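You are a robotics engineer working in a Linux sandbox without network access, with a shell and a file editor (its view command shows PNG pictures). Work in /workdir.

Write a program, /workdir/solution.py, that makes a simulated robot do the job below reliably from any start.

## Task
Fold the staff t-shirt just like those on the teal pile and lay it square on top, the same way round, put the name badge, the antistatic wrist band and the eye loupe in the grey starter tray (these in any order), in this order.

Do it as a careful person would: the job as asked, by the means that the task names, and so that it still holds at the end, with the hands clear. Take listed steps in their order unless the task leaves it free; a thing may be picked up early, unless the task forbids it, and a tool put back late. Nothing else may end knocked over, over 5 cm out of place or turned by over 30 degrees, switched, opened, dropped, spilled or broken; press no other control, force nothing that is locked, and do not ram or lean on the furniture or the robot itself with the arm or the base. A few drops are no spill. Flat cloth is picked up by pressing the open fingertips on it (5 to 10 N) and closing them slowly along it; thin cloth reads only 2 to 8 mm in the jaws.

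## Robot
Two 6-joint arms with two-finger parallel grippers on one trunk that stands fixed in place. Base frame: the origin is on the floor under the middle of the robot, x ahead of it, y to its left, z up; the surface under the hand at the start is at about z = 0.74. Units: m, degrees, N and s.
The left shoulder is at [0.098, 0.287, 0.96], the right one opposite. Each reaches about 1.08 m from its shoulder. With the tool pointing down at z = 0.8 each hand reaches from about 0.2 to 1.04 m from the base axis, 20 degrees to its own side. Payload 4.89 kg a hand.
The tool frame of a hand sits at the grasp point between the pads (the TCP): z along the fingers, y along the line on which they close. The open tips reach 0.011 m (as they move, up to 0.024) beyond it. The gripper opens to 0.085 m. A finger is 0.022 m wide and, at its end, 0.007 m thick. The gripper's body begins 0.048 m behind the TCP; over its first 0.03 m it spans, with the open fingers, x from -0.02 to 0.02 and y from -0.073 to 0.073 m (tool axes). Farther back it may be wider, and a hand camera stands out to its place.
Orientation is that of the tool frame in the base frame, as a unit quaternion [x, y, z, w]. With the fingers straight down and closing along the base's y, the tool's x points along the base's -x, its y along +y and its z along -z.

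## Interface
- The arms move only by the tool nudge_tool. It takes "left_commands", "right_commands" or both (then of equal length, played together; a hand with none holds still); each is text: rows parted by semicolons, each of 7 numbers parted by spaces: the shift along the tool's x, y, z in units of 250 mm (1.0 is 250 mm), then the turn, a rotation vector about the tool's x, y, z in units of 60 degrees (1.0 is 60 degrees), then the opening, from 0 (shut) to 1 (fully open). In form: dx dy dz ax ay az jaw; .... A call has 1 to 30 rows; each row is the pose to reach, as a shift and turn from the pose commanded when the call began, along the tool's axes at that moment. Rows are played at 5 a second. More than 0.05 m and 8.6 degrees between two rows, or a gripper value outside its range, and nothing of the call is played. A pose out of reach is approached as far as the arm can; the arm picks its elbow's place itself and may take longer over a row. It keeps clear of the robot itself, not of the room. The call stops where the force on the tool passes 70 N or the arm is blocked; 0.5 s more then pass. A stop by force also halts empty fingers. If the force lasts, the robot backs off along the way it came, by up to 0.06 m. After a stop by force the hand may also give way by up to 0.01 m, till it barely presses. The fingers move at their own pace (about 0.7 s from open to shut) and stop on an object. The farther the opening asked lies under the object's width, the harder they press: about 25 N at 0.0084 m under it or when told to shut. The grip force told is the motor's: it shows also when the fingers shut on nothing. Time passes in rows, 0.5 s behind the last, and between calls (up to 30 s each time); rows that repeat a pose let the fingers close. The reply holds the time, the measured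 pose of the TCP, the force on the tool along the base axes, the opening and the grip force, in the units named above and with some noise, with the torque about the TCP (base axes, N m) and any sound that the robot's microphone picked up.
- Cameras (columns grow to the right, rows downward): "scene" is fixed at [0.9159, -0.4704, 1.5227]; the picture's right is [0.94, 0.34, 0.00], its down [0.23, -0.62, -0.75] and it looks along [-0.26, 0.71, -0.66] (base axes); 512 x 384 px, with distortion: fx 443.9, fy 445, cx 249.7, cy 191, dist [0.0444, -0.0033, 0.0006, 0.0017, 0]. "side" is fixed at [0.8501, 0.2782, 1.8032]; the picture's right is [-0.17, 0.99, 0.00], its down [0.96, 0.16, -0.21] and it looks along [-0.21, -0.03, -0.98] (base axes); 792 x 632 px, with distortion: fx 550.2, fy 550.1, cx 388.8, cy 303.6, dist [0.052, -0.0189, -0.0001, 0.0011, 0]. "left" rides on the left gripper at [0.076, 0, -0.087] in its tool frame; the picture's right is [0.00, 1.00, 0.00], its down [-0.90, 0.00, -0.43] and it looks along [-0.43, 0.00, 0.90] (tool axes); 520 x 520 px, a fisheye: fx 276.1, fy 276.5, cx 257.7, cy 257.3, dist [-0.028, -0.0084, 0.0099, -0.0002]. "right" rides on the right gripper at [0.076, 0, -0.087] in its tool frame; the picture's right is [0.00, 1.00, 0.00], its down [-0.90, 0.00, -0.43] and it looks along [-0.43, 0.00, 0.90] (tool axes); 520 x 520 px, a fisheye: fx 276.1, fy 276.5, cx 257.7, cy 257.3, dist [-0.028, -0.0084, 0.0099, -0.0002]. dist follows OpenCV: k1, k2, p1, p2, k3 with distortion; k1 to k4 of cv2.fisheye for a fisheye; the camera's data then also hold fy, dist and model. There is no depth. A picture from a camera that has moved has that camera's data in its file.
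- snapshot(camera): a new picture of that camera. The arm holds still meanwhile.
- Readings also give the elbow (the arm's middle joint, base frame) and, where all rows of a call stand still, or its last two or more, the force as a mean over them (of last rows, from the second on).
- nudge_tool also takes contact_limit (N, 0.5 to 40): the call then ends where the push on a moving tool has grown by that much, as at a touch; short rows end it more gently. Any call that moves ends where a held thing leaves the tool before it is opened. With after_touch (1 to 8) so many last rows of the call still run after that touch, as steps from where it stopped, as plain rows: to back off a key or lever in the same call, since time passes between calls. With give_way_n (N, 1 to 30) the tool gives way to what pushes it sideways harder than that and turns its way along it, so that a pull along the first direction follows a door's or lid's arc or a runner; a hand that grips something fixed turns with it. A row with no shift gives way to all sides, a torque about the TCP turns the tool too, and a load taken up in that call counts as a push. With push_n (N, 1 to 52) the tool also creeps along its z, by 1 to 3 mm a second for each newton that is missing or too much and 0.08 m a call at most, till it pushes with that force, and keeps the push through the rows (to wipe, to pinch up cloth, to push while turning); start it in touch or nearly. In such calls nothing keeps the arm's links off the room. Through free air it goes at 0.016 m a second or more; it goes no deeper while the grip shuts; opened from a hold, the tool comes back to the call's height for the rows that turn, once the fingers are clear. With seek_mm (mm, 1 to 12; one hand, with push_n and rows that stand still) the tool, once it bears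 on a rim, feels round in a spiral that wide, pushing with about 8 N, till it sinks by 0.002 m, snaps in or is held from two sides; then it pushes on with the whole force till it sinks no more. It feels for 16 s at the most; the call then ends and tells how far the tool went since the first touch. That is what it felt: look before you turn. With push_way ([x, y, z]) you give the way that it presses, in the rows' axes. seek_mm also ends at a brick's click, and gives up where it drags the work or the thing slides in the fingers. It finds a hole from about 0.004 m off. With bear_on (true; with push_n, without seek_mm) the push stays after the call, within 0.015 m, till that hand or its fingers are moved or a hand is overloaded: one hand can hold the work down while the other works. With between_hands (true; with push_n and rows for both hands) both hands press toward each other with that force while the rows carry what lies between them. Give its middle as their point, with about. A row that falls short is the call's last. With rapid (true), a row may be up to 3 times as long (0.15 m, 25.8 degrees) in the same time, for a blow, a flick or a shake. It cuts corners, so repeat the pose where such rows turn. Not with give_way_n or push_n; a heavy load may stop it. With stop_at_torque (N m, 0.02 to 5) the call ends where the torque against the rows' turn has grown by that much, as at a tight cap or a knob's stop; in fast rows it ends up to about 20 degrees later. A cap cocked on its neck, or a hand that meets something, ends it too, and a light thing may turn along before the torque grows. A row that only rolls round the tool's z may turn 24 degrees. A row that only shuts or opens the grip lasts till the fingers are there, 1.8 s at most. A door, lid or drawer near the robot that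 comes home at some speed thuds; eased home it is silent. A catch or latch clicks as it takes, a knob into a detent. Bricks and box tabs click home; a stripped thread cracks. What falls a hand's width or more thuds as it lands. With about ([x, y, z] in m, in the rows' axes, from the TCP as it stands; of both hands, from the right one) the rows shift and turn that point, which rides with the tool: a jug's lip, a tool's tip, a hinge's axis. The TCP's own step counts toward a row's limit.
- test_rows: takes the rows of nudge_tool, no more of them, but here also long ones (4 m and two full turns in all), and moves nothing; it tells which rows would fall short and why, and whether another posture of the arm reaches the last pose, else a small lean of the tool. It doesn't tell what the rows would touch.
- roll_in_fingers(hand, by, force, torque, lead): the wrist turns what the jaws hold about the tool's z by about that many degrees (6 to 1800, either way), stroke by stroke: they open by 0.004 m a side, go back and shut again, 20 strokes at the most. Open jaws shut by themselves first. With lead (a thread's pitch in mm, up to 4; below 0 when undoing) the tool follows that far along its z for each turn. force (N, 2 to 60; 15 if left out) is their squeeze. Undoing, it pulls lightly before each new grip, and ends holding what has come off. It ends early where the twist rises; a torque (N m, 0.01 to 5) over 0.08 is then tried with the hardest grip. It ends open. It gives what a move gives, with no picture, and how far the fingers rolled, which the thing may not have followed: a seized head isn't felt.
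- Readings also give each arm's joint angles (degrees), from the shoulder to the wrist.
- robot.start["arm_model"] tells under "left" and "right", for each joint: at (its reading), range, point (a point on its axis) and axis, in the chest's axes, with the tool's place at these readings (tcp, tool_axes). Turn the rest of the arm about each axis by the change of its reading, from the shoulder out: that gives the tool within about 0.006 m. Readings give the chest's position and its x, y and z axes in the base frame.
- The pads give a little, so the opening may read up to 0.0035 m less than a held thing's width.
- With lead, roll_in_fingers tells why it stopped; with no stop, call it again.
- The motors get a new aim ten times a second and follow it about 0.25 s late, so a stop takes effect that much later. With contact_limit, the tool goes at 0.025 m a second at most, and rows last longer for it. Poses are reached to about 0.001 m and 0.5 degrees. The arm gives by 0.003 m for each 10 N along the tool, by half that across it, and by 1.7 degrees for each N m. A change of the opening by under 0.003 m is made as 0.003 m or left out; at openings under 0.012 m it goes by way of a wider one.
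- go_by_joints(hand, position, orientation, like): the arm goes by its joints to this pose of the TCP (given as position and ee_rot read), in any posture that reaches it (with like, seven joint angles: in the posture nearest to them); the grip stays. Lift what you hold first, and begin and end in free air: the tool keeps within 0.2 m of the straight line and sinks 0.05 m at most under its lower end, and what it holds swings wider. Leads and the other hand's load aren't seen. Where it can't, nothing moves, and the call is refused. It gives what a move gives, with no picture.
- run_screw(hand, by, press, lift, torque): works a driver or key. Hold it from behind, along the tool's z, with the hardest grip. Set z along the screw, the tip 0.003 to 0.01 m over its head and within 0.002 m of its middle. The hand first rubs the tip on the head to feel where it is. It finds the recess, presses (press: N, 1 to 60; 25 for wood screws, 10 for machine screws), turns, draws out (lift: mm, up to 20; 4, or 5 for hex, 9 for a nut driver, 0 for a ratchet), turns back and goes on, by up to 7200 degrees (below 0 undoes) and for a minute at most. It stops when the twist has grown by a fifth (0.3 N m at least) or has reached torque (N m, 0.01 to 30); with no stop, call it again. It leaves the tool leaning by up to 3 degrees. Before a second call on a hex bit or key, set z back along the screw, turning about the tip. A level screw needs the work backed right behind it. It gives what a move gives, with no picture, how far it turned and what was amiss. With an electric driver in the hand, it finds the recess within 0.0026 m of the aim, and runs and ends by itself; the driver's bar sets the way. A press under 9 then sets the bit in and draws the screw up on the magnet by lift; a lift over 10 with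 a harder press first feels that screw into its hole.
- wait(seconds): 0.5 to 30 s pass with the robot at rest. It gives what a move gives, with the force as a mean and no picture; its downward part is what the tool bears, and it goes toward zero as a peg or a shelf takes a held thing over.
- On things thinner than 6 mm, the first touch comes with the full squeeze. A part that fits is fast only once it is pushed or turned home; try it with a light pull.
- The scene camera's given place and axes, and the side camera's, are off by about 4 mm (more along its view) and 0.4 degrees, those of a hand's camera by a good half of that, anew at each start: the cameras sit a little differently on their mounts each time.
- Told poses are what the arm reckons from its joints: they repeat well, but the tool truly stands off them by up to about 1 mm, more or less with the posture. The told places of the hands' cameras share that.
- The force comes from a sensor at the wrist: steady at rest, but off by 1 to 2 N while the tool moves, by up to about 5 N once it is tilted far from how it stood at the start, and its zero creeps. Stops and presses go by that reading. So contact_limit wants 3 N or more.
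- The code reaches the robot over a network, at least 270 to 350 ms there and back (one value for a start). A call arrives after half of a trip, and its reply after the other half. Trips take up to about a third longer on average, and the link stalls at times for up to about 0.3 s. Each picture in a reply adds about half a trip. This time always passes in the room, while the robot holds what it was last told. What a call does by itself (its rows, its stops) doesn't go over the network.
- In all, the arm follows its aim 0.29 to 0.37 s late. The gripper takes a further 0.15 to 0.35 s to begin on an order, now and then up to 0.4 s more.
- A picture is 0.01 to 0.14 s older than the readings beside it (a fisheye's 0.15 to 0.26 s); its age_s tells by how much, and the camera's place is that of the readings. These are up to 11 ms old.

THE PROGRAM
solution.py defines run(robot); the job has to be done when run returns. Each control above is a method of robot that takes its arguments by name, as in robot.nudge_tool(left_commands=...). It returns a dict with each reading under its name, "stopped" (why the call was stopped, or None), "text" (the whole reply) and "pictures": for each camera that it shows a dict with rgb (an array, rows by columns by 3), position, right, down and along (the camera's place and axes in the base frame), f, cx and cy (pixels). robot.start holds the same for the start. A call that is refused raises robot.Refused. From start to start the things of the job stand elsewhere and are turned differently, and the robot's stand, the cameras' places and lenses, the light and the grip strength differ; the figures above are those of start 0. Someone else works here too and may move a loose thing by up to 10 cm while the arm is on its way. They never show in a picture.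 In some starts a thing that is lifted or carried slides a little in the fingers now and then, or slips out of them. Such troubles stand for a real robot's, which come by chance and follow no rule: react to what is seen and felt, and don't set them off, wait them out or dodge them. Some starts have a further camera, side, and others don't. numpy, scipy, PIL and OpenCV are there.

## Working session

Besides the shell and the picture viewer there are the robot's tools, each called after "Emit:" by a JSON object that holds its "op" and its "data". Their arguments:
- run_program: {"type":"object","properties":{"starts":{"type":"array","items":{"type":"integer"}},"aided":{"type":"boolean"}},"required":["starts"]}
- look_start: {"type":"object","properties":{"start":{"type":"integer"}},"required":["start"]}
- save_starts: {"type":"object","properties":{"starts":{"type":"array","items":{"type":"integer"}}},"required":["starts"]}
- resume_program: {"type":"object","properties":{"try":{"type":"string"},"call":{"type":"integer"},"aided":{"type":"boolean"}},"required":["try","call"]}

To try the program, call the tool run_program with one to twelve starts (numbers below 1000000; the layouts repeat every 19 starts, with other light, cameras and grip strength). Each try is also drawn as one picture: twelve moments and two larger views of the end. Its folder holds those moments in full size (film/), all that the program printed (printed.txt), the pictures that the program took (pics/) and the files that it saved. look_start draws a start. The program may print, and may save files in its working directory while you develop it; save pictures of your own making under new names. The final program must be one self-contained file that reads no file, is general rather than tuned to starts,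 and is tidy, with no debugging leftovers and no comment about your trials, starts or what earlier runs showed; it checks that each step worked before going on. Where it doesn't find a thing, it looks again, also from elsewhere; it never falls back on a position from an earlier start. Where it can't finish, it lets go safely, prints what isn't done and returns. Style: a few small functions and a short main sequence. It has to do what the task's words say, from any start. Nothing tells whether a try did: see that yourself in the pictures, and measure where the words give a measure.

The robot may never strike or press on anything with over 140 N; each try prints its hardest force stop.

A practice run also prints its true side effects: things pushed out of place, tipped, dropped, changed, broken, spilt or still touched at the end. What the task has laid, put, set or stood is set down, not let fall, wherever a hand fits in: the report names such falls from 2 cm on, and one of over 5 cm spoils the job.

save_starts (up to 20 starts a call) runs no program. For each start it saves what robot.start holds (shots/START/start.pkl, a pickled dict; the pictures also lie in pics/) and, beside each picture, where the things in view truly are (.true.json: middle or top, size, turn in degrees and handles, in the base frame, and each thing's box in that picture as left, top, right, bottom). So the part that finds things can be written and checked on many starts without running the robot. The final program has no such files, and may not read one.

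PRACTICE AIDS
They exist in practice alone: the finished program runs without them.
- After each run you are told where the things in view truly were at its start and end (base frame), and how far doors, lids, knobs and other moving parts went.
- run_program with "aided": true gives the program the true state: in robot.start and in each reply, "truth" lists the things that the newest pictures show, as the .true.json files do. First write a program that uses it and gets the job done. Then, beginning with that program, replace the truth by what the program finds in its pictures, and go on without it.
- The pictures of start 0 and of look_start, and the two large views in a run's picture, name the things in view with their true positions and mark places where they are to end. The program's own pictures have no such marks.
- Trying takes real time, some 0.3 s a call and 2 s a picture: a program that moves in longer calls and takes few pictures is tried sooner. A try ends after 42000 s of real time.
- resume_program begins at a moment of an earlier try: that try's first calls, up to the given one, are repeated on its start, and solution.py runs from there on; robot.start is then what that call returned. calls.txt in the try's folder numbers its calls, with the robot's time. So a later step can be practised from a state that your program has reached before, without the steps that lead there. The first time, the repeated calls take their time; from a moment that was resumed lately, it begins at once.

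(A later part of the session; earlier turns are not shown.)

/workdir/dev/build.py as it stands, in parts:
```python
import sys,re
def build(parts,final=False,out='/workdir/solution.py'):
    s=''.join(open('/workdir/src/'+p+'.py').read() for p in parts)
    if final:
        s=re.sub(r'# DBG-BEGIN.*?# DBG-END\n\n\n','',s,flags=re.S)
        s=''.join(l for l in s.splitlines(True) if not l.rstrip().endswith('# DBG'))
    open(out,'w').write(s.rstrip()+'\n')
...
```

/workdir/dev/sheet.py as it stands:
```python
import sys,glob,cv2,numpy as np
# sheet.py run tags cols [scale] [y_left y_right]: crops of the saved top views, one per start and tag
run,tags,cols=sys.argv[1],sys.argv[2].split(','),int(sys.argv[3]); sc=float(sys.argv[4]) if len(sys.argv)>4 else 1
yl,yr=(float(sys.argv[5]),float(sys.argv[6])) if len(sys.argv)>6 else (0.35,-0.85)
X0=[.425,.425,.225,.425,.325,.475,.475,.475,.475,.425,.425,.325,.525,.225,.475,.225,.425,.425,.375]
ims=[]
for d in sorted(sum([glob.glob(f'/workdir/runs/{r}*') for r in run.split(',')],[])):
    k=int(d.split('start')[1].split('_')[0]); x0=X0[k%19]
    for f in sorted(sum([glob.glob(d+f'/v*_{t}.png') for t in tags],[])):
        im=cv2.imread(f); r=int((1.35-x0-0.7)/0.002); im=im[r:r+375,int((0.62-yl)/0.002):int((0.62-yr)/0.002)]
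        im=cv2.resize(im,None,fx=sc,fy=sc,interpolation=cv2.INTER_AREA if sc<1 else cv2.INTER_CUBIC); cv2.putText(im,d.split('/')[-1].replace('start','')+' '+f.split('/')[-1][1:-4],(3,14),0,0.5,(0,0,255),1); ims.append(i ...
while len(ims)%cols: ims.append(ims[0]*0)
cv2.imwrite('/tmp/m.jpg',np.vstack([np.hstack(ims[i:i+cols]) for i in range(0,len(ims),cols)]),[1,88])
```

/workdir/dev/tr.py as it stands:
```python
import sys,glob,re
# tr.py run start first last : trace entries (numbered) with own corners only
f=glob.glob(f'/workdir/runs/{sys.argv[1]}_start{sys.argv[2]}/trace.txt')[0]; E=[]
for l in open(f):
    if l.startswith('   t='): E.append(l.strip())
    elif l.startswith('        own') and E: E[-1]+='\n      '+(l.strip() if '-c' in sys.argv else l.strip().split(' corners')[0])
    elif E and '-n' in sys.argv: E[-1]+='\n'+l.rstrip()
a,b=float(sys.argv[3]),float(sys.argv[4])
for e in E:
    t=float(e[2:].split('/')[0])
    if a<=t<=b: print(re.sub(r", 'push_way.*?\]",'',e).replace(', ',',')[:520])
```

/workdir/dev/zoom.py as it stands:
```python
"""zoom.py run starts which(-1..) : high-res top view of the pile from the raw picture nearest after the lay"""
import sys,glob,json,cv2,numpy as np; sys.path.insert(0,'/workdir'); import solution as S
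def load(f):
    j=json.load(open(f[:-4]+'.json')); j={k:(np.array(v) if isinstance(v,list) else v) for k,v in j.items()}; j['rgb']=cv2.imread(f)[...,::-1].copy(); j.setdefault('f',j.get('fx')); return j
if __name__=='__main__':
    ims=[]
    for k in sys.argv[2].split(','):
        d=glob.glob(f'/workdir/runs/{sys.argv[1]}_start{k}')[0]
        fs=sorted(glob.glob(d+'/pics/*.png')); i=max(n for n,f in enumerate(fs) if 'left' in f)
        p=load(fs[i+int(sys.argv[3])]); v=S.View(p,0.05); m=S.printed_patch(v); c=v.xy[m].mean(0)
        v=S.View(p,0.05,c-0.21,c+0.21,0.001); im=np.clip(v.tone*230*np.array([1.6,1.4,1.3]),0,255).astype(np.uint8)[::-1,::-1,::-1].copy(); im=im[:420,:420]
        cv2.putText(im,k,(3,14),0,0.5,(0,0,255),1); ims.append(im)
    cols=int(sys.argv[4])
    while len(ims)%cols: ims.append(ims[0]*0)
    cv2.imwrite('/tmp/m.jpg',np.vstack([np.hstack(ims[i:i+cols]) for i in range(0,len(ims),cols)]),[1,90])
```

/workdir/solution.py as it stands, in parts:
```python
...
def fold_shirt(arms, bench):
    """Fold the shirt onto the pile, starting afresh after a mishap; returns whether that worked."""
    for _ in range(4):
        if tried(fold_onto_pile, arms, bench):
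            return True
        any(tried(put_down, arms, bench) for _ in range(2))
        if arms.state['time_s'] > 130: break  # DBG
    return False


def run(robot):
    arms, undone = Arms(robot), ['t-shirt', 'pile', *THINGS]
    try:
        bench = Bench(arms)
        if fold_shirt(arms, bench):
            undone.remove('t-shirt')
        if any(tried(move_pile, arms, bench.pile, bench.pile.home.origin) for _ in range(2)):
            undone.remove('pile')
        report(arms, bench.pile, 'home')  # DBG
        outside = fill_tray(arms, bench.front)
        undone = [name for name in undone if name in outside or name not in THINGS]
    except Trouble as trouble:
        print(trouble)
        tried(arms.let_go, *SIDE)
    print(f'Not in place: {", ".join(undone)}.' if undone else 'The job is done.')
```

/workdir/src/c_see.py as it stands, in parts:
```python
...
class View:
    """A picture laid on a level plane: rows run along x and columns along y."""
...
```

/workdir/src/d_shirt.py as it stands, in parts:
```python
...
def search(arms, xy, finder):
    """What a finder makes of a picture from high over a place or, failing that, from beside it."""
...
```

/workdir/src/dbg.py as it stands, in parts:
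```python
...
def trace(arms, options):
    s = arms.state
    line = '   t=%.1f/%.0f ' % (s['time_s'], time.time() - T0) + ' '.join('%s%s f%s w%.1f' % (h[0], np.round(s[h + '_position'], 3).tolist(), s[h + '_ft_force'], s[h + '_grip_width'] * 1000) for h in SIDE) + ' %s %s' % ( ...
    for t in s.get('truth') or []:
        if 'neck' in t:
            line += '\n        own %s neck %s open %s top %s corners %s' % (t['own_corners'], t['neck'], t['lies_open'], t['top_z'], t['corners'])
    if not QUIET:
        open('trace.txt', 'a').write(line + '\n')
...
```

View /tmp/m.jpg

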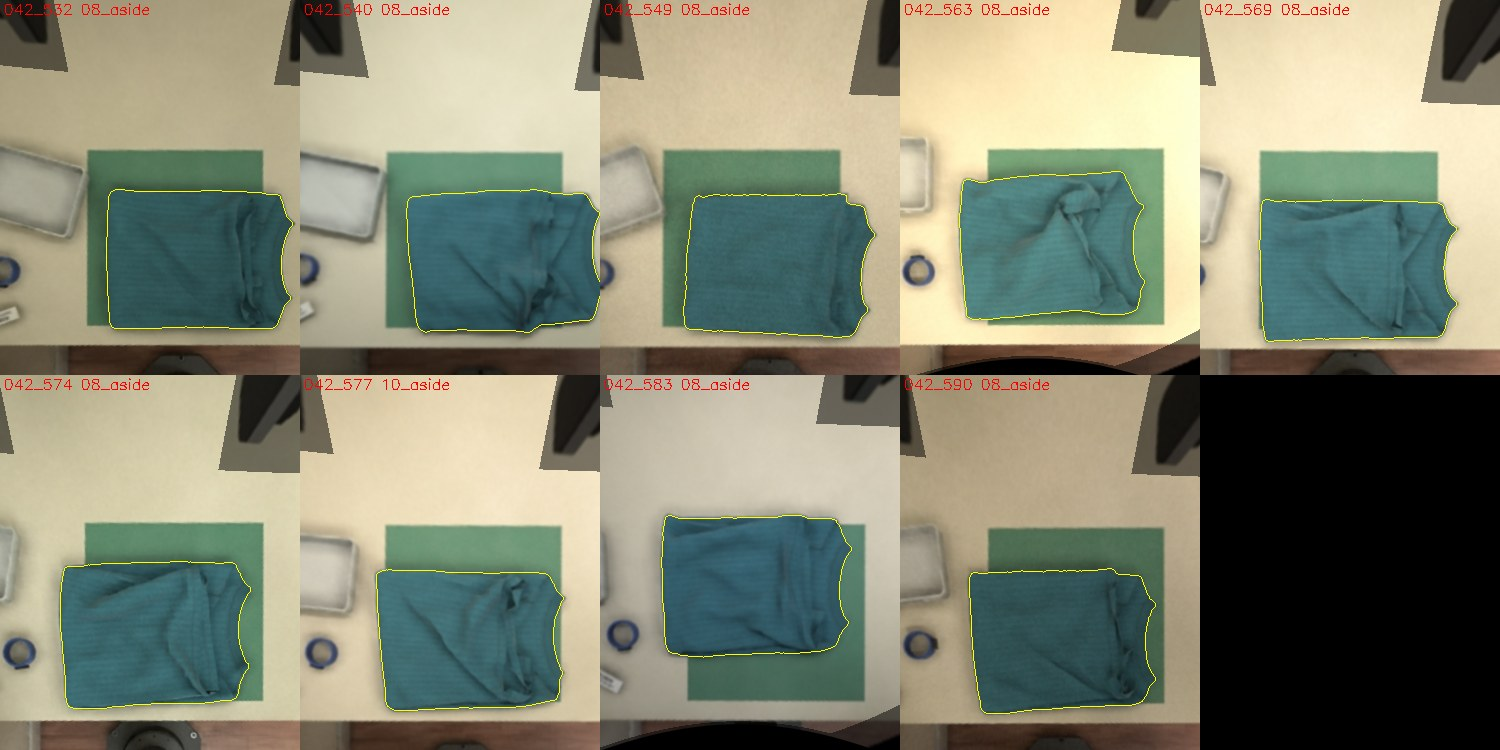

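```bash
cd /workdir; for a in "549 255 290" "569 247 280" "563 262 300" "583 243 280"; do echo == $a; python3 dev/tr.py 042 $a; done
```

```text
== 549 255 290
t=257.0/7613 l[0.45,0.3,1.104] f[-1.0,0.8,-0.4] w42.8 r[0.606,-0.404,1.124] f[0.0,0.2,0.1] w84.8
      own [[0.538,-0.162,0.761],[0.67,-0.173,0.748],[0.564,-0.084,0.758],[0.649,-0.043,0.745]] neck [0.582,-0.205,0.742] open 0.28 top 0.776
t=261.8/7632 l[0.473,-0.158,0.78] f[-1.1,0.6,0.0] w80.0 r[0.712,-0.163,0.78] f[0.4,0.4,1.0] w80.0
      own [[0.538,-0.162,0.761],[0.67,-0.173,0.748],[0.564,-0.084,0.758],[0.649,-0.043,0.745]] neck [0.582,-0.205,0.742] open 0.28 top 0.776
t=264.7/7769 l[0.475,-0.122,0.773] f[-1.2,-0.6,6.6] w5.3 r[0.713,-0.127,0.771] f[0.0,-2.3,6.9] w5.7 {'push_n': 7}
      own [[0.536,-0.161,0.767],[0.689,-0.154,0.751],[0.563,-0.086,0.757],[0.648,-0.044,0.745]] neck [0.579,-0.191,0.757] open 0.27 top 0.779
t=269.1/7961 l[0.474,0.017,1.136] f[-1.1,0.7,-1.4] w4.8 r[0.718,0.007,1.138] f[0.4,-0.4,-0.9] w5.7
      own [[0.518,-0.04,1.127],[0.695,-0.017,1.12],[0.452,-0.104,0.741],[0.501,-0.053,0.924]] neck [0.399,-0.003,0.977] open 0.15 top 1.143
t=275.5/8200 l[0.476,-0.278,1.14] f[-0.9,0.9,-0.9] w4.8 r[0.489,-0.522,1.139] f[-0.1,0.1,-0.6] w4.0
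      own [[0.425,-0.326,1.126],[0.463,-0.498,1.123],[0.409,-0.251,0.681],[0.422,-0.29,0.924]] neck [0.435,-0.218,0.983] open 0.11 top 1.145
t=281.1/8445 l[0.768,-0.266,0.802] f[-1.7,0.4,1.3] w4.8 r[0.786,-0.51,0.804] f[-0.8,0.5,1.0] w4.0
      own [[0.737,-0.26,0.8],[0.77,-0.49,0.797],[0.385,-0.251,0.73],[0.611,-0.293,0.839]] neck [0.657,-0.214,0.744] open 0.29 top 0.84
t=284.6/8604 l[0.784,-0.246,0.886] f[-1.1,0.6,-0.2] w50.8 r[0.821,-0.509,0.893] f[0.1,-0.2,-0.5] w51.2
      own [[0.743,-0.257,0.793],[0.818,-0.465,0.76],[0.375,-0.262,0.725],[0.597,-0.297,0.839]] neck [0.641,-0.22,0.744] open 0.31 top 0.84
t=290.0/8625 l[0.45,0.299,1.107] f[-1.4,0.2,0.1] w50.8 r[0.594,-0.398,1.144] f[0.5,-0.5,0.7] w85.3
      own [[0.743,-0.257,0.793],[0.818,-0.465,0.76],[0.375,-0.262,0.725],[0.597,-0.297,0.839]] neck [0.641,-0.22,0.744] open 0.31 top 0.84
== 569 247 280
t=251.2/7532 l[0.419,-0.087,0.779] f[0.1,0.3,0.0] w80.8 r[0.647,-0.086,0.779] f[0.3,-0.4,0.2] w80.4
      own [[0.506,-0.09,0.757],[0.608,-0.09,0.75],[0.489,-0.032,0.761],[0.595,-0.036,0.745]] neck [0.547,-0.174,0.742] open 0.29 top 0.787
t=255.3/7748 l[0.419,-0.05,0.771] f[-0.3,2.6,10.7] w6.8 r[0.648,-0.05,0.772] f[0.1,-0.4,10.4] w8.3 {'push_n': 7}
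      own [[0.518,-0.092,0.758],[0.617,-0.067,0.764],[0.491,-0.029,0.758],[0.594,-0.03,0.745]] neck [0.554,-0.159,0.742] open 0.28 top 0.787
t=259.4/7938 l[0.418,0.086,1.113] f[-0.3,-0.3,-0.4] w5.3 r[0.646,0.083,1.114] f[0.3,-0.3,-1.7] w7.7
      own [[0.434,0.047,1.061],[0.614,0.067,1.106],[0.585,0.022,0.974],[0.597,-0.036,0.741]] neck [0.656,0.011,0.94] open 0.13 top 1.127
t=265.5/8166 l[0.51,-0.249,1.117] f[-1.2,0.9,-0.4] w5.3 r[0.526,-0.48,1.122] f[1.0,-0.5,-1.2] w7.1
      own [[0.495,-0.258,1.041],[0.507,-0.451,1.114],[0.46,-0.426,0.98],[0.624,-0.297,0.78]] neck [0.459,-0.478,0.941] open 0.11 top 1.133
t=270.9/8414 l[0.784,-0.236,0.802] f[-1.8,0.4,0.9] w5.3 r[0.803,-0.47,0.806] f[-0.4,-0.5,1.5] w7.7
      own [[0.727,-0.26,0.794],[0.791,-0.442,0.806],[0.681,-0.387,0.817],[0.624,-0.302,0.78]] neck [0.657,-0.483,0.82] open 0.24 top 0.855
t=274.4/8583 l[0.803,-0.219,0.887] f[-1.6,0.3,-0.3] w51.7 r[0.837,-0.469,0.894] f[0.4,-0.2,-0.2] w51.7
      own [[0.803,-0.252,0.776],[0.838,-0.432,0.754],[0.685,-0.386,0.816],[0.624,-0.301,0.78]] neck [0.655,-0.485,0.817] open 0.26 top 0.854
t=279.5/8605 l[0.45,0.301,1.105] f[-0.3,0.0,-0.9] w51.7 r[0.609,-0.365,1.145] f[-0.4,-0.9,-0.1] w85.2
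      own [[0.803,-0.252,0.776],[0.838,-0.432,0.754],[0.685,-0.386,0.816],[0.624,-0.301,0.78]] neck [0.655,-0.485,0.817] open 0.26 top 0.854
== 563 262 300
t=263.5/7951 l[0.449,0.299,1.104] f[-0.2,-0.3,0.5] w42.8 r[0.664,-0.355,1.124] f[-0.4,-0.1,-0.1] w84.8
      own [[0.74,-0.041,0.769],[0.799,-0.075,0.767],[0.71,-0.013,0.762],[0.771,0.007,0.751]] neck [0.732,-0.147,0.742] open 0.29 top 0.802
t=268.2/7973 l[0.62,-0.121,0.78] f[0.5,0.4,1.0] w80.8 r[0.857,-0.103,0.78] f[-0.4,0.5,0.0] w80.0
      own [[0.74,-0.041,0.769],[0.799,-0.075,0.767],[0.71,-0.013,0.761],[0.771,0.007,0.751]] neck [0.732,-0.147,0.742] open 0.29 top 0.802
t=271.2/8084 l[0.617,-0.085,0.772] f[1.3,-1.0,1.8] w2.8 r[0.855,-0.067,0.768] f[-0.3,-0.8,5.3] w4.0 {'push_n': 7}
      own [[0.741,-0.04,0.768],[0.809,-0.07,0.775],[0.71,-0.012,0.762],[0.771,0.008,0.751]] neck [0.736,-0.127,0.756] open 0.27 top 0.802
t=273.1/8174 l[0.62,-0.112,0.779] f[0.0,0.4,0.6] w84.8 r[0.855,-0.067,0.768] f[-0.6,-0.3,5.2] w4.0
      own [[0.741,-0.04,0.768],[0.809,-0.07,0.775],[0.711,-0.012,0.762],[0.771,0.008,0.751]] neck [0.742,-0.137,0.749] open 0.27 top 0.802
t=276.1/8313 l[0.618,-0.077,0.769] f[-0.2,-1.5,5.4] w3.2 r[0.855,-0.067,0.768] f[-0.7,-0.4,5.0] w4.0 {'push_n': 7}
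      own [[0.741,-0.04,0.769],[0.808,-0.07,0.775],[0.711,-0.011,0.762],[0.771,0.008,0.751]] neck [0.732,-0.108,0.764] open 0.25 top 0.802
t=280.5/8480 l[0.609,0.052,1.139] f[0.8,1.1,-0.5] w2.8 r[0.842,0.061,1.136] f[-0.6,-0.6,-0.8] w3.6
      own [[0.732,0.149,0.749],[0.82,0.117,0.771],[0.792,0.125,0.986],[0.617,0.092,0.963]] neck [0.752,0.043,1.104] open 0.15 top 1.135
t=287.3/8712 l[0.525,-0.23,1.141] f[0.6,1.6,-0.9] w2.4 r[0.529,-0.473,1.144] f[0.3,0.9,-0.9] w3.6
      own [[0.731,-0.107,0.742],[0.77,-0.193,0.741],[0.559,-0.37,1.005],[0.576,-0.231,0.955]] neck [0.505,-0.368,1.099] open 0.27 top 1.144
t=292.9/8947 l[0.821,-0.226,0.799] f[0.6,1.6,1.4] w2.8 r[0.829,-0.472,0.802] f[-0.8,0.6,0.7] w3.6
      own [[0.729,-0.107,0.742],[0.77,-0.193,0.741],[0.723,-0.425,0.78],[0.696,-0.274,0.786]] neck [0.831,-0.358,0.811] open 0.29 top 0.839
t=296.4/9096 l[0.834,-0.208,0.882] f[1.1,1.8,-0.8] w50.8 r[0.863,-0.473,0.892] f[-0.4,0.4,-0.8] w50.8
      own [[0.709,-0.108,0.742],[0.755,-0.192,0.741],[0.712,-0.427,0.78],[0.68,-0.277,0.786]] neck [0.825,-0.358,0.742] open 0.3 top 0.837
== 583 243 280
t=243.7/7987 l[0.45,0.299,1.104] f[-1.5,0.2,-0.6] w42.8 r[0.48,-0.355,1.125] f[-0.7,1.1,-0.3] w85.1
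      own [[0.452,-0.123,0.755],[0.534,-0.09,0.75],[0.461,-0.048,0.759],[0.562,0.003,0.748]] neck [0.505,-0.157,0.742] open 0.28 top 0.784
t=248.4/8007 l[0.392,-0.109,0.78] f[-0.8,0.2,0.0] w80.0 r[0.621,-0.102,0.781] f[-0.6,1.1,0.3] w80.0
      own [[0.452,-0.123,0.755],[0.534,-0.09,0.75],[0.461,-0.048,0.759],[0.562,0.003,0.748]] neck [0.505,-0.157,0.742] open 0.28 top 0.784
t=252.7/8211 l[0.392,-0.073,0.774] f[0.1,-2.4,7.8] w6.8 r[0.62,-0.066,0.771] f[-0.5,-0.1,11.1] w6.8 {'push_n': 7}
      own [[0.42,-0.108,0.767],[0.54,-0.082,0.761],[0.462,-0.047,0.759],[0.561,0.005,0.748]] neck [0.511,-0.136,0.755] open 0.26 top 0.784
t=257.0/8413 l[0.385,0.066,1.129] f[-0.1,-0.2,-1.2] w6.5 r[0.617,0.069,1.126] f[-0.8,0.7,-1.0] w6.5
      own [[0.422,0.045,1.144],[0.536,0.057,1.106],[0.459,0.073,1.043],[0.555,0.056,1.01]] neck [0.509,0.004,1.093] open 0.09 top 1.15
t=263.6/8687 l[0.391,-0.248,1.131] f[-0.3,0.0,-0.8] w6.5 r[0.381,-0.479,1.134] f[-0.1,1.8,-1.1] w6.5
      own [[0.366,-0.278,1.142],[0.376,-0.397,1.109],[0.4,-0.328,1.033],[0.375,-0.414,1.008]] neck [0.327,-0.367,1.088] open 0.09 top 1.15
t=269.2/8956 l[0.679,-0.264,0.801] f[-1.1,-1.0,1.6] w6.5 r[0.673,-0.496,0.802] f[-1.2,2.1,1.4] w6.5
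      own [[0.66,-0.3,0.815],[0.68,-0.413,0.789],[0.611,-0.344,0.786],[0.589,-0.428,0.796]] neck [0.648,-0.385,0.818] open 0.21 top 0.835
t=272.2/9105 l[0.682,-0.252,0.888] f[-0.4,0.0,-0.1] w38.4 r[0.687,-0.497,0.892] f[-1.0,0.9,0.0] w38.4
      own [[0.73,-0.318,0.75],[0.679,-0.41,0.754],[0.608,-0.344,0.786],[0.586,-0.429,0.796]] neck [0.713,-0.377,0.742] open 0.24 top 0.834
t=277.6/9129 l[0.452,0.301,1.103] f[-0.8,-0.2,-0.7] w38.4 r[0.476,-0.371,1.143] f[0.4,0.4,-0.1] w85.1
      own [[0.73,-0.318,0.75],[0.679,-0.41,0.754],[0.608,-0.344,0.786],[0.586,-0.429,0.796]] neck [0.713,-0.377,0.742] open 0.24 top 0.834
```

```bash
cd /workdir; for a in "595 190 212" "604 188 205" "532 318 345" "549 345 385"; do echo == $a; python3 dev/tr.py 042 $a | grep -v "^      own" ; done; python3 dev/sheet.py 042_start553,042_start595,042_start604,042_start563 flat,strip 4 0.8 0.35 -0.6
```

```text
== 595 190 212
t=196.7/6165 l[0.554,0.154,0.767] f[-1.4,-1.8,7.4] w2.6 r[0.76,0.155,0.775] f[1.5,-0.2,6.5] w28.8 {'push_n': 7}
t=198.6/6261 l[0.552,0.146,0.77] f[-0.7,0.5,0.8] w55.7 r[0.76,0.155,0.775] f[1.1,-0.2,6.5] w28.8
t=207.1/6687 l[0.553,0.146,0.767] f[-1.2,0.2,7.1] w3.5 r[0.76,0.155,0.775] f[1.2,-0.1,6.5] w28.8 {'push_n': 7}
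t=209.6/6801 l[0.545,0.15,0.979] f[-0.5,1.3,0.5] w3.5 r[0.756,0.153,0.985] f[0.5,0.4,-1.0] w28.8
== 604 188 205
t=195.2/6361 l[0.396,0.109,0.768] f[0.4,-0.9,7.2] w3.0 r[0.6,0.111,0.773] f[0.3,-0.4,4.3] w29.6 {'push_n': 7}
t=197.8/6488 l[0.39,0.114,0.98] f[-0.9,-1.5,-0.7] w3.0 r[0.6,0.111,0.987] f[0.0,0.4,-0.4] w0.0
t=202.3/6678 l[0.399,-0.349,0.787] f[-1.0,-0.2,1.0] w3.0 r[0.599,-0.358,0.791] f[0.3,0.6,-0.2] w0.0
== 532 318 345
t=318.8/9472 l[0.402,-0.29,0.891] f[2.2,0.1,-0.2] w42.5 r[0.366,-0.551,0.91] f[-0.4,0.0,-0.4] w42.9
t=324.1/9477 l[0.448,0.299,1.104] f[0.9,-0.2,-1.1] w42.5 r[0.551,-0.433,1.144] f[-0.6,0.3,-0.5] w85.1
t=330.6/9600 l[0.448,0.299,1.105] f[0.1,-0.5,-1.5] w42.5 r[0.389,-0.43,0.773] f[0.1,0.3,1.1] w86.9  stopped in row 22 (right hand): the force on the tool passed its limit at 76 N (the readings are from after the stop); t
t=335.8/9757 l[0.448,0.299,1.104] f[-0.4,0.2,-1.8] w42.5 r[0.474,-0.432,0.757] f[-2.4,-0.4,1.7] w85.1
t=337.7/9778 l[0.448,0.299,1.104] f[-0.3,0.1,-1.7] w42.5 r[0.45,-0.433,0.902] f[-0.7,0.1,0.0] w85.1
t=340.6/9780 l[0.448,0.299,1.104] f[-0.2,0.3,-1.8] w42.5 r[0.673,-0.43,1.123] f[-0.5,0.3,0.0] w85.1
== 549 345 385
t=345.1/9957 l[0.448,0.298,1.105] f[-1.2,0.2,-0.1] w34.4 r[0.681,-0.406,1.144] f[0.3,0.1,-0.5] w85.3
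t=348.3/9961 l[0.701,0.262,1.064] f[-1.1,0.4,-0.8] w85.3 r[0.681,-0.406,1.144] f[0.3,-0.2,0.2] w85.3
t=355.8/9971 l[0.499,0.37,0.886] f[-1.1,1.0,0.2] w85.3 r[0.681,-0.405,1.144] f[0.0,-0.5,-0.3] w85.3
t=358.7/9976 l[0.494,0.375,0.807] f[-0.5,0.5,0.1] w50.4 r[0.681,-0.406,1.144] f[0.1,-0.1,0.3] w85.3
t=361.5/9978 l[0.494,0.375,0.767] f[-1.5,0.5,0.2] w50.4 r[0.681,-0.405,1.144] f[-0.1,-0.4,-0.1] w85.3 {'contact_limit': 6}
t=363.6/9981 l[0.494,0.375,0.767] f[-1.3,0.5,0.5] w23.5 r[0.681,-0.405,1.144] f[0.3,-0.4,-0.1] w85.3
t=367.8/9987 l[0.716,0.244,0.81] f[-1.3,1.1,-0.1] w23.5 r[0.681,-0.405,1.144] f[0.7,-0.7,-0.2] w85.3
t=371.1/9992 l[0.716,0.244,0.771] f[-1.5,0.6,0.5] w23.5 r[0.681,-0.405,1.144] f[0.4,-0.3,-0.3] w85.3 {'contact_limit': 3.5} stopped in row 11 (left hand): the force on the tool changed by as much as was asked; the commanded pose now lies on the
t=373.9/9995 l[0.716,0.241,0.86] f[-1.2,0.6,-0.7] w36.7 r[0.681,-0.405,1.144] f[1.3,-0.2,0.0] w85.3
t=377.0/9998 l[0.7,0.259,1.064] f[-1.1,0.4,-0.5] w85.3 r[0.681,-0.405,1.144] f[1.1,-0.1,0.0] w85.3
t=384.3/10008 l[0.579,0.322,0.886] f[-1.1,1.0,-0.1] w85.3 r[0.681,-0.405,1.144] f[0.6,0.0,-0.1] w85.3
```

View /tmp/m.jpg

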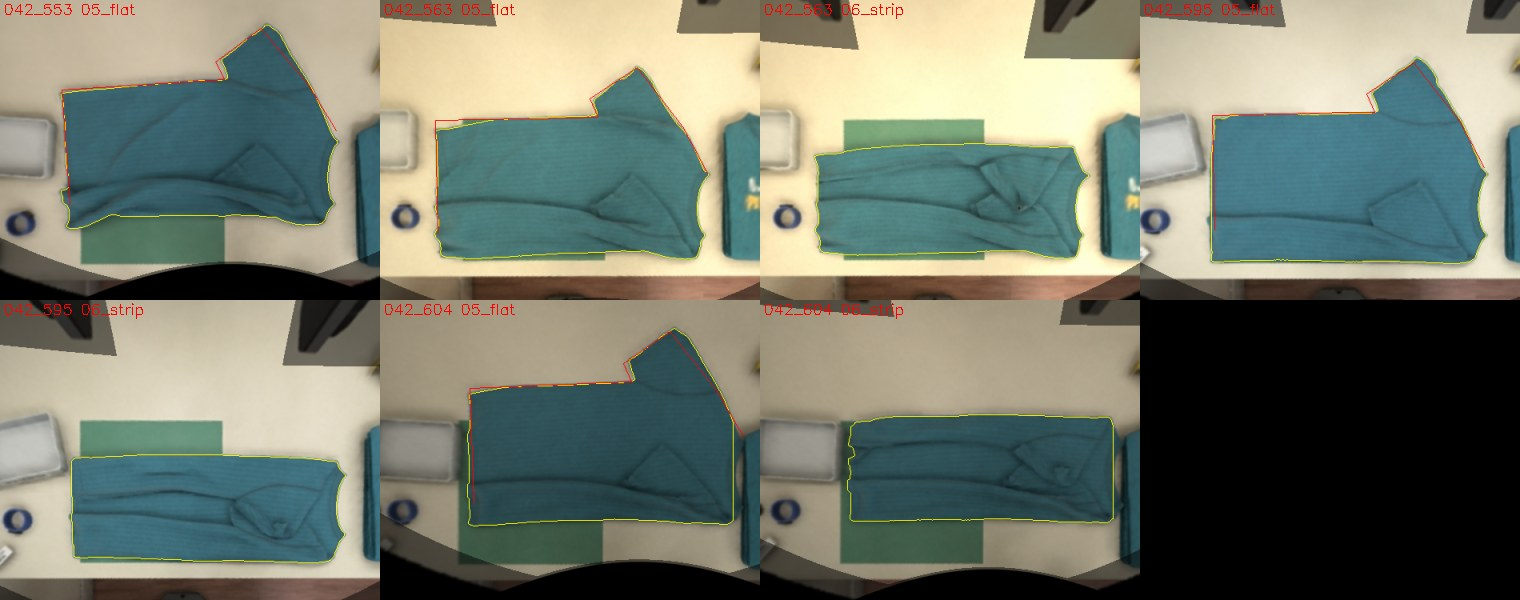

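```bash
cd /workdir; python3 - <<'EOF'
import glob,re,numpy as np
for f in sorted(glob.glob('/workdir/runs/042*/trace.txt')+glob.glob('/workdir/runs/024*/trace.txt')):
    L=open(f).read().split('\n'); k=int(f.split('start')[1].split('/')[0])
    b=[l for l in L if l.startswith('# bench')][0].split(' ',2)[2]
    # hem pinch: the first two-handed press with both hands at y>0.05 and x differing by 0.15+
    for i,l in enumerate(L):
        m=re.search(r'l\[(.*?)\].*? w([\d.]+) r\[(.*?)\].*? w([\d.]+)',l) if 'push_n' in l else None
        if m:
            p,q=np.array(eval(m[1])),np.array(eval(m[3]))
            if p[1]>0.05 and q[1]>0.05 and q[2]<0.8 and p[2]<0.8: 
                c=[x for x in L[:i] if 'corners' in x][-1].split('corners')[1]; c=np.array(eval(c))
                print(f.split('/')[-2][:3],k,k%19,b,'| hands y',p[1],q[1],'w',m[2],m[4],'shirt y',c[:,1].min(),c[:,1].max()); break
EOF
sed -n '/^def fold_hem/,/^def draw_aside/p' src/d_shirt.py | head -8; grep -n "left = min" src/d_shirt.py; grep -h "^# tray" runs/042_start595/trace.txt runs/042_start604/trace.txt | head -20; grep -n "an arm\|out of reach" -A1 runs/042_start549/trace.txt | head; python3 dev/tr.py 042 549 306 346 | grep -v "^      own"
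```

```text
def fold_hem(arms, strip):
    """Fold the strip's hem up to its shoulders; returns a Frame at about the middle of what that makes.

    Lifting the hem first draws the shoulders a hand's width nearer, into the left hand's reach.
    """
    spots, top = strip.corners(0.014), -strip.length / 2
    take_across(arms, strip.frame, spots, 0.007, 0.5)
    arms.go({hand: dict(at=arms.place(hand) + [0, 0, 0.215], tilt=21 * (hand == 'left')) for hand in SIDE} | {'step': 0.03})
18:        self.left = min(0.24, *edges, *[frame.origin[1] - 0.035 for frame in things.values() if frame]) - 0.015
# tray False 0.724 [0.792, 0.284] 102
# tray False 0.736 [0.772, 0.264] 102
# tray False 0.722 [0.774, 0.264] 102
# tray False 0.698 [0.774, 0.264] 100
# tray False 0.657 [0.774, 0.264] 102
# tray False 0.815 [0.548, 0.236] 86
# tray False 0.798 [0.552, 0.206] 86
# tray False 0.797 [0.552, 0.206] 86
# tray False 0.752 [0.552, 0.206] 86
# tray False 0.741 [0.552, 0.206] 86
t=306.3/9201 l[0.526,-0.29,0.815] f[0.2,1.7,8.9] w8.4 r[0.544,-0.513,0.812] f[0.4,0.3,0.7] w0.0 {'push_n': 7}
t=309.4/9355 l[0.526,-0.289,0.815] f[0.2,0.5,9.0] w8.4 r[0.544,-0.513,0.902] f[0.1,0.0,0.0] w34.0
t=314.9/9594 l[0.664,0.028,1.533] f[-0.7,0.0,0.2] w7.1 r[0.502,-0.45,1.104] f[1.0,-0.3,-0.3] w34.0
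t=319.3/9772 l[0.681,-0.055,0.845] f[-1.1,1.2,0.9] w7.1 r[0.501,-0.45,1.104] f[0.1,0.3,-0.1] w34.0
t=322.1/9900 l[0.68,-0.054,0.934] f[-0.9,0.3,-1.4] w34.4 r[0.502,-0.45,1.104] f[0.6,0.1,-0.4] w34.0
t=328.2/9939 l[0.68,-0.054,0.934] f[-1.2,0.6,-0.4] w34.4 r[0.469,-0.402,0.76] f[-3.9,-0.9,6.2] w85.7
t=330.2/9942 l[0.68,-0.054,0.934] f[-1.4,0.5,-0.4] w34.4 r[0.446,-0.404,0.903] f[0.1,-0.7,-0.3] w85.3
t=333.2/9944 l[0.681,-0.054,0.934] f[-1.0,0.6,-0.3] w34.4 r[0.674,-0.396,1.123] f[-0.1,-0.1,-0.2] w85.3
t=338.0/9950 l[0.68,-0.054,0.934] f[-0.9,0.7,0.1] w34.4 r[0.658,-0.216,0.832] f[0.7,0.4,-0.5] w85.3
t=340.1/9952 l[0.68,-0.054,0.934] f[-1.3,0.9,-0.8] w34.4 r[0.658,-0.218,0.828] f[0.9,0.1,0.0] w85.3
t=345.1/9957 l[0.448,0.298,1.105] f[-1.2,0.2,-0.1] w34.4 r[0.681,-0.406,1.144] f[0.3,0.1,-0.5] w85.3Traceback (most recent call last):
  File "<stdin>", line 11, in <module>
IndexError: list index out of range
```

```bash
cd /workdir; cp dev/solution_042.py solution.py; python3 - <<'EOF'
s=open('/workdir/solution.py').read()
s=s.replace("def run(robot):\n","def run(robot):\n    if os.getcwd().endswith('start0'): return  # DBG\n").replace("        if arms.state['time_s'] > 130: break  # DBG\n","")
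open('/workdir/solution.py','w').write(s)
EOF
python3 - <<'EOF'
import glob,re,numpy as np
for f in sorted(glob.glob('/workdir/runs/042*/trace.txt')+glob.glob('/workdir/runs/024*/trace.txt')):
    L=open(f).read().split('\n'); k=int(f.split('start')[1].split('/')[0])
    b=[l for l in L if l.startswith('# bench')][0].split(' ',2)[2].split()
    tray=[l for l in L if l.startswith('# tray')][0].split(' ',4)[4]
    for i,l in enumerate(L):
        m=re.search(r'l\[(.*?)\].*? w([\d.]+) r\[(.*?)\].*? w([\d.]+)',l) if 'push_n' in l else None
        if m:
            p,q=np.array(eval(m[1])),np.array(eval(m[3]))
            if p[1]>0.05 and q[1]>0.05 and q[2]<0.8 and p[2]<0.8: 
                c=[x for x in L[:i] if 'corners' in x]; c=np.array(eval(c[-1].split('corners')[1])) if c else np.zeros((1,3))
                print(f.split('/')[-2][:3],k,k%19,'left',b[1],'pile y',b[3],'lack',b[-1],'tray',tray,'| hands',p[:2],q[:2],'w',m[2],m[4],'shirt y',c[:,1].min(),c[:,1].max()); break
EOF
```

```text
024 456 0 left 0.125 pile y -0.637] lack 0.097 tray [0.738, 0.254] 74 | hands [0.535 0.096] [0.742 0.088] w 4.7 5.2 shirt y 0.0 0.0
024 458 2 left 0.187 pile y -0.595] lack 0.079 tray [0.56, 0.306] 86 | hands [0.424 0.16 ] [0.632 0.17 ] w 2.4 2.0 shirt y 0.0 0.0
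024 460 4 left 0.225 pile y -0.64] lack -0.004 tray [0.646, 0.38] 82 | hands [0.422 0.192] [0.636 0.184] w 4.4 7.6 shirt y 0.0 0.0
024 461 5 left 0.225 pile y -0.64] lack -0.003 tray [0.784, 0.404] 80 | hands [0.533 0.207] [0.758 0.214] w 4.8 5.1 shirt y 0.0 0.0
024 462 6 left 0.158 pile y -0.637] lack 0.066 tray [0.794, 0.284] 102 | hands [0.572 0.134] [0.784 0.13 ] w 4.5 6.7 shirt y 0.0 0.0
024 465 9 left 0.19 pile y -0.634] lack 0.037 tray [0.744, 0.306] 88 | hands [0.515 0.17 ] [0.737 0.163] w 2.3 6.4 shirt y 0.0 0.0
024 467 11 left 0.182 pile y -0.638] lack 0.042 tray [0.636, 0.308] 78 | hands [0.414 0.169] [0.637 0.164] w 5.2 4.8 shirt y 0.0 0.0
024 476 1 left 0.201 pile y -0.622] lack 0.038 tray [0.736, 0.324] 98 | hands [0.523 0.178] [0.739 0.175] w 4.7 6.5 shirt y 0.0 0.0
024 483 8 left 0.128 pile y -0.638] lack 0.097 tray [0.784, 0.254] 78 | hands [0.554 0.097] [0.804 0.098] w 5.7 4.9 shirt y 0.0 0.0
024 487 12 left 0.225 pile y -0.632] lack 0.005 tray [0.868, 0.358] 90 | hands [0.6   0.222] [0.818 0.204] w 5.2 42.5 shirt y 0.0 0.0
024 490 15 left 0.121 pile y -0.608] lack 0.132 tray [0.548, 0.24] 86 | hands [0.413 0.091] [0.625 0.09 ] w 3.2 4.5 shirt y 0.0 0.0
024 493 18 left 0.225 pile y -0.532] lack 0.101 tray [0.678, 0.368] 76 | hands [0.463 0.204] [0.699 0.192] w 5.2 4.8 shirt y 0.0 0.0
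042 532 0 left 0.127 pile y -0.635] lack 0.098 tray [0.74, 0.256] 74 | hands [0.503 0.115] [0.716 0.113] w 6.7 6.3 shirt y -0.531 0.134
042 540 8 left 0.128 pile y -0.633] lack 0.099 tray [0.782, 0.254] 78 | hands [0.55  0.091] [0.766 0.117] w 4.0 6.4 shirt y -0.53 0.124
042 549 17 left 0.168 pile y -0.568] lack 0.125 tray [0.726, 0.3] 110 | hands [0.506 0.153] [0.718 0.141] w 7.1 6.3 shirt y -0.497 0.167
042 563 12 left 0.225 pile y -0.637] lack -0.001 tray [0.866, 0.356] 90 | hands [0.614 0.189] [0.815 0.18 ] w 4.8 42.4 shirt y -0.431 0.215
042 569 18 left 0.225 pile y -0.531] lack 0.106 tray [0.676, 0.364] 76 | hands [0.436 0.214] [0.655 0.217] w 4.4 5.3 shirt y -0.429 0.229
042 574 4 left 0.224 pile y -0.633] lack 0.006 tray [0.646, 0.378] 82 | hands [0.398 0.218] [0.605 0.218] w 6.0 5.3 shirt y -0.428 0.232
042 577 7 left 0.185 pile y -0.632] lack 0.043 tray [0.778, 0.306] 84 | hands [0.546 0.165] [0.758 0.167] w 4.6 8.0 shirt y -0.475 0.171
042 583 13 left 0.225 pile y -0.621] lack 0.016 tray [0.534, 0.41] 94 | hands [0.409 0.202] [0.618 0.183] w 4.4 6.1 shirt y -0.46 0.222
042 590 1 left 0.199 pile y -0.624] lack 0.037 tray [0.736, 0.322] 98 | hands [0.495 0.185] [0.69  0.186] w 6.1 0.0 shirt y -0.453 0.208
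042 595 6 left 0.158 pile y -0.631] lack 0.072 tray [0.792, 0.284] 102 | hands [0.554 0.154] [0.76  0.155] w 2.6 28.8 shirt y -0.5 0.165
042 604 15 left 0.117 pile y -0.605] lack 0.141 tray [0.548, 0.236] 86 | hands [0.396 0.109] [0.6   0.111] w 3.0 29.6 shirt y -0.54 0.124
```

Emit:
{"op": "run_program", "data": {"starts": [0], "aided": true}}

```text
start 0: the program ran to its end; ended at 0 s after 0 calls; force stops 0; side effects: none; picture: runs/043_start0/film.png
truly, at the start (base frame, m): teal staff t-shirt middle [0.64, -0.113, 0.784], its own corners (two of the hem, then the upper outer ends) [[0.545, -0.114, 0.744], [0.652, -0.095, 0.742], [0.55, -0.235, 0.752], [0.575, -0.048, 0.741]], the middle of its top edge [0.748, -0.153, 0.744], 12% lying open; name badge middle [0.488, 0.315, 0.748], turned 110.0 degrees; grey starter tray inside top [0.738, 0.256, 0.744], turned -106.0 degrees; antistatic wrist band middle [0.578, 0.315, 0.749], turned -102.0 degrees; eye loupe middle [0.587, 0.391, 0.757], turned -166.0 degrees
truly, at the end (base frame, m): teal staff t-shirt middle [0.64, -0.113, 0.784], its own corners (two of the hem, then the upper outer ends) [[0.545, -0.114, 0.744], [0.652, -0.095, 0.742], [0.55, -0.235, 0.752], [0.575, -0.048, 0.741]], the middle of its top edge [0.748, -0.153, 0.744], 12% lying open; name badge middle [0.488, 0.315, 0.748], turned 110.0 degrees; grey starter tray inside top [0.738, 0.256, 0.744], turned -106.0 degrees; antistatic wrist band middle [0.578, 0.315, 0.749], turned -102.0 degrees; eye loupe middle [0.587, 0.391, 0.757], turned -166.0 degrees
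```

```bash
cd /workdir; python3 - <<'EOF'
import sys,glob,cv2,numpy as np; sys.path.insert(0,'/workdir'); sys.path.insert(0,'/workdir/dev'); import solution as S
from zoom import load
ims=[]
for k,x0 in (604,.225),(549,.425),(569,.375),(532,.425):
    fs=sorted(glob.glob(f'runs/042_start{k}/pics/*_right.png')); 
    for f in fs:
        p=load(f)
        if p['position'][1]<-0.55 and int(f.split('/')[-1][:3])>14: break
    v=S.View(p,0,(x0-0.05,-1.15),(x0+0.65,-0.4),0.002); im=np.clip(v.rgb,0,255).astype(np.uint8)[::-1,::-1,::-1].copy()[:350,:375]
    for y in (-0.8,-0.9,-1.0): cv2.line(im,(int((-0.4-y)/0.002),335),(int((-0.4-y)/0.002),350),(0,0,255),1)
    ims.append(im)
cv2.imwrite('/tmp/m.jpg',np.hstack(ims),[1,85])
EOF
```

```text
(no output)
```

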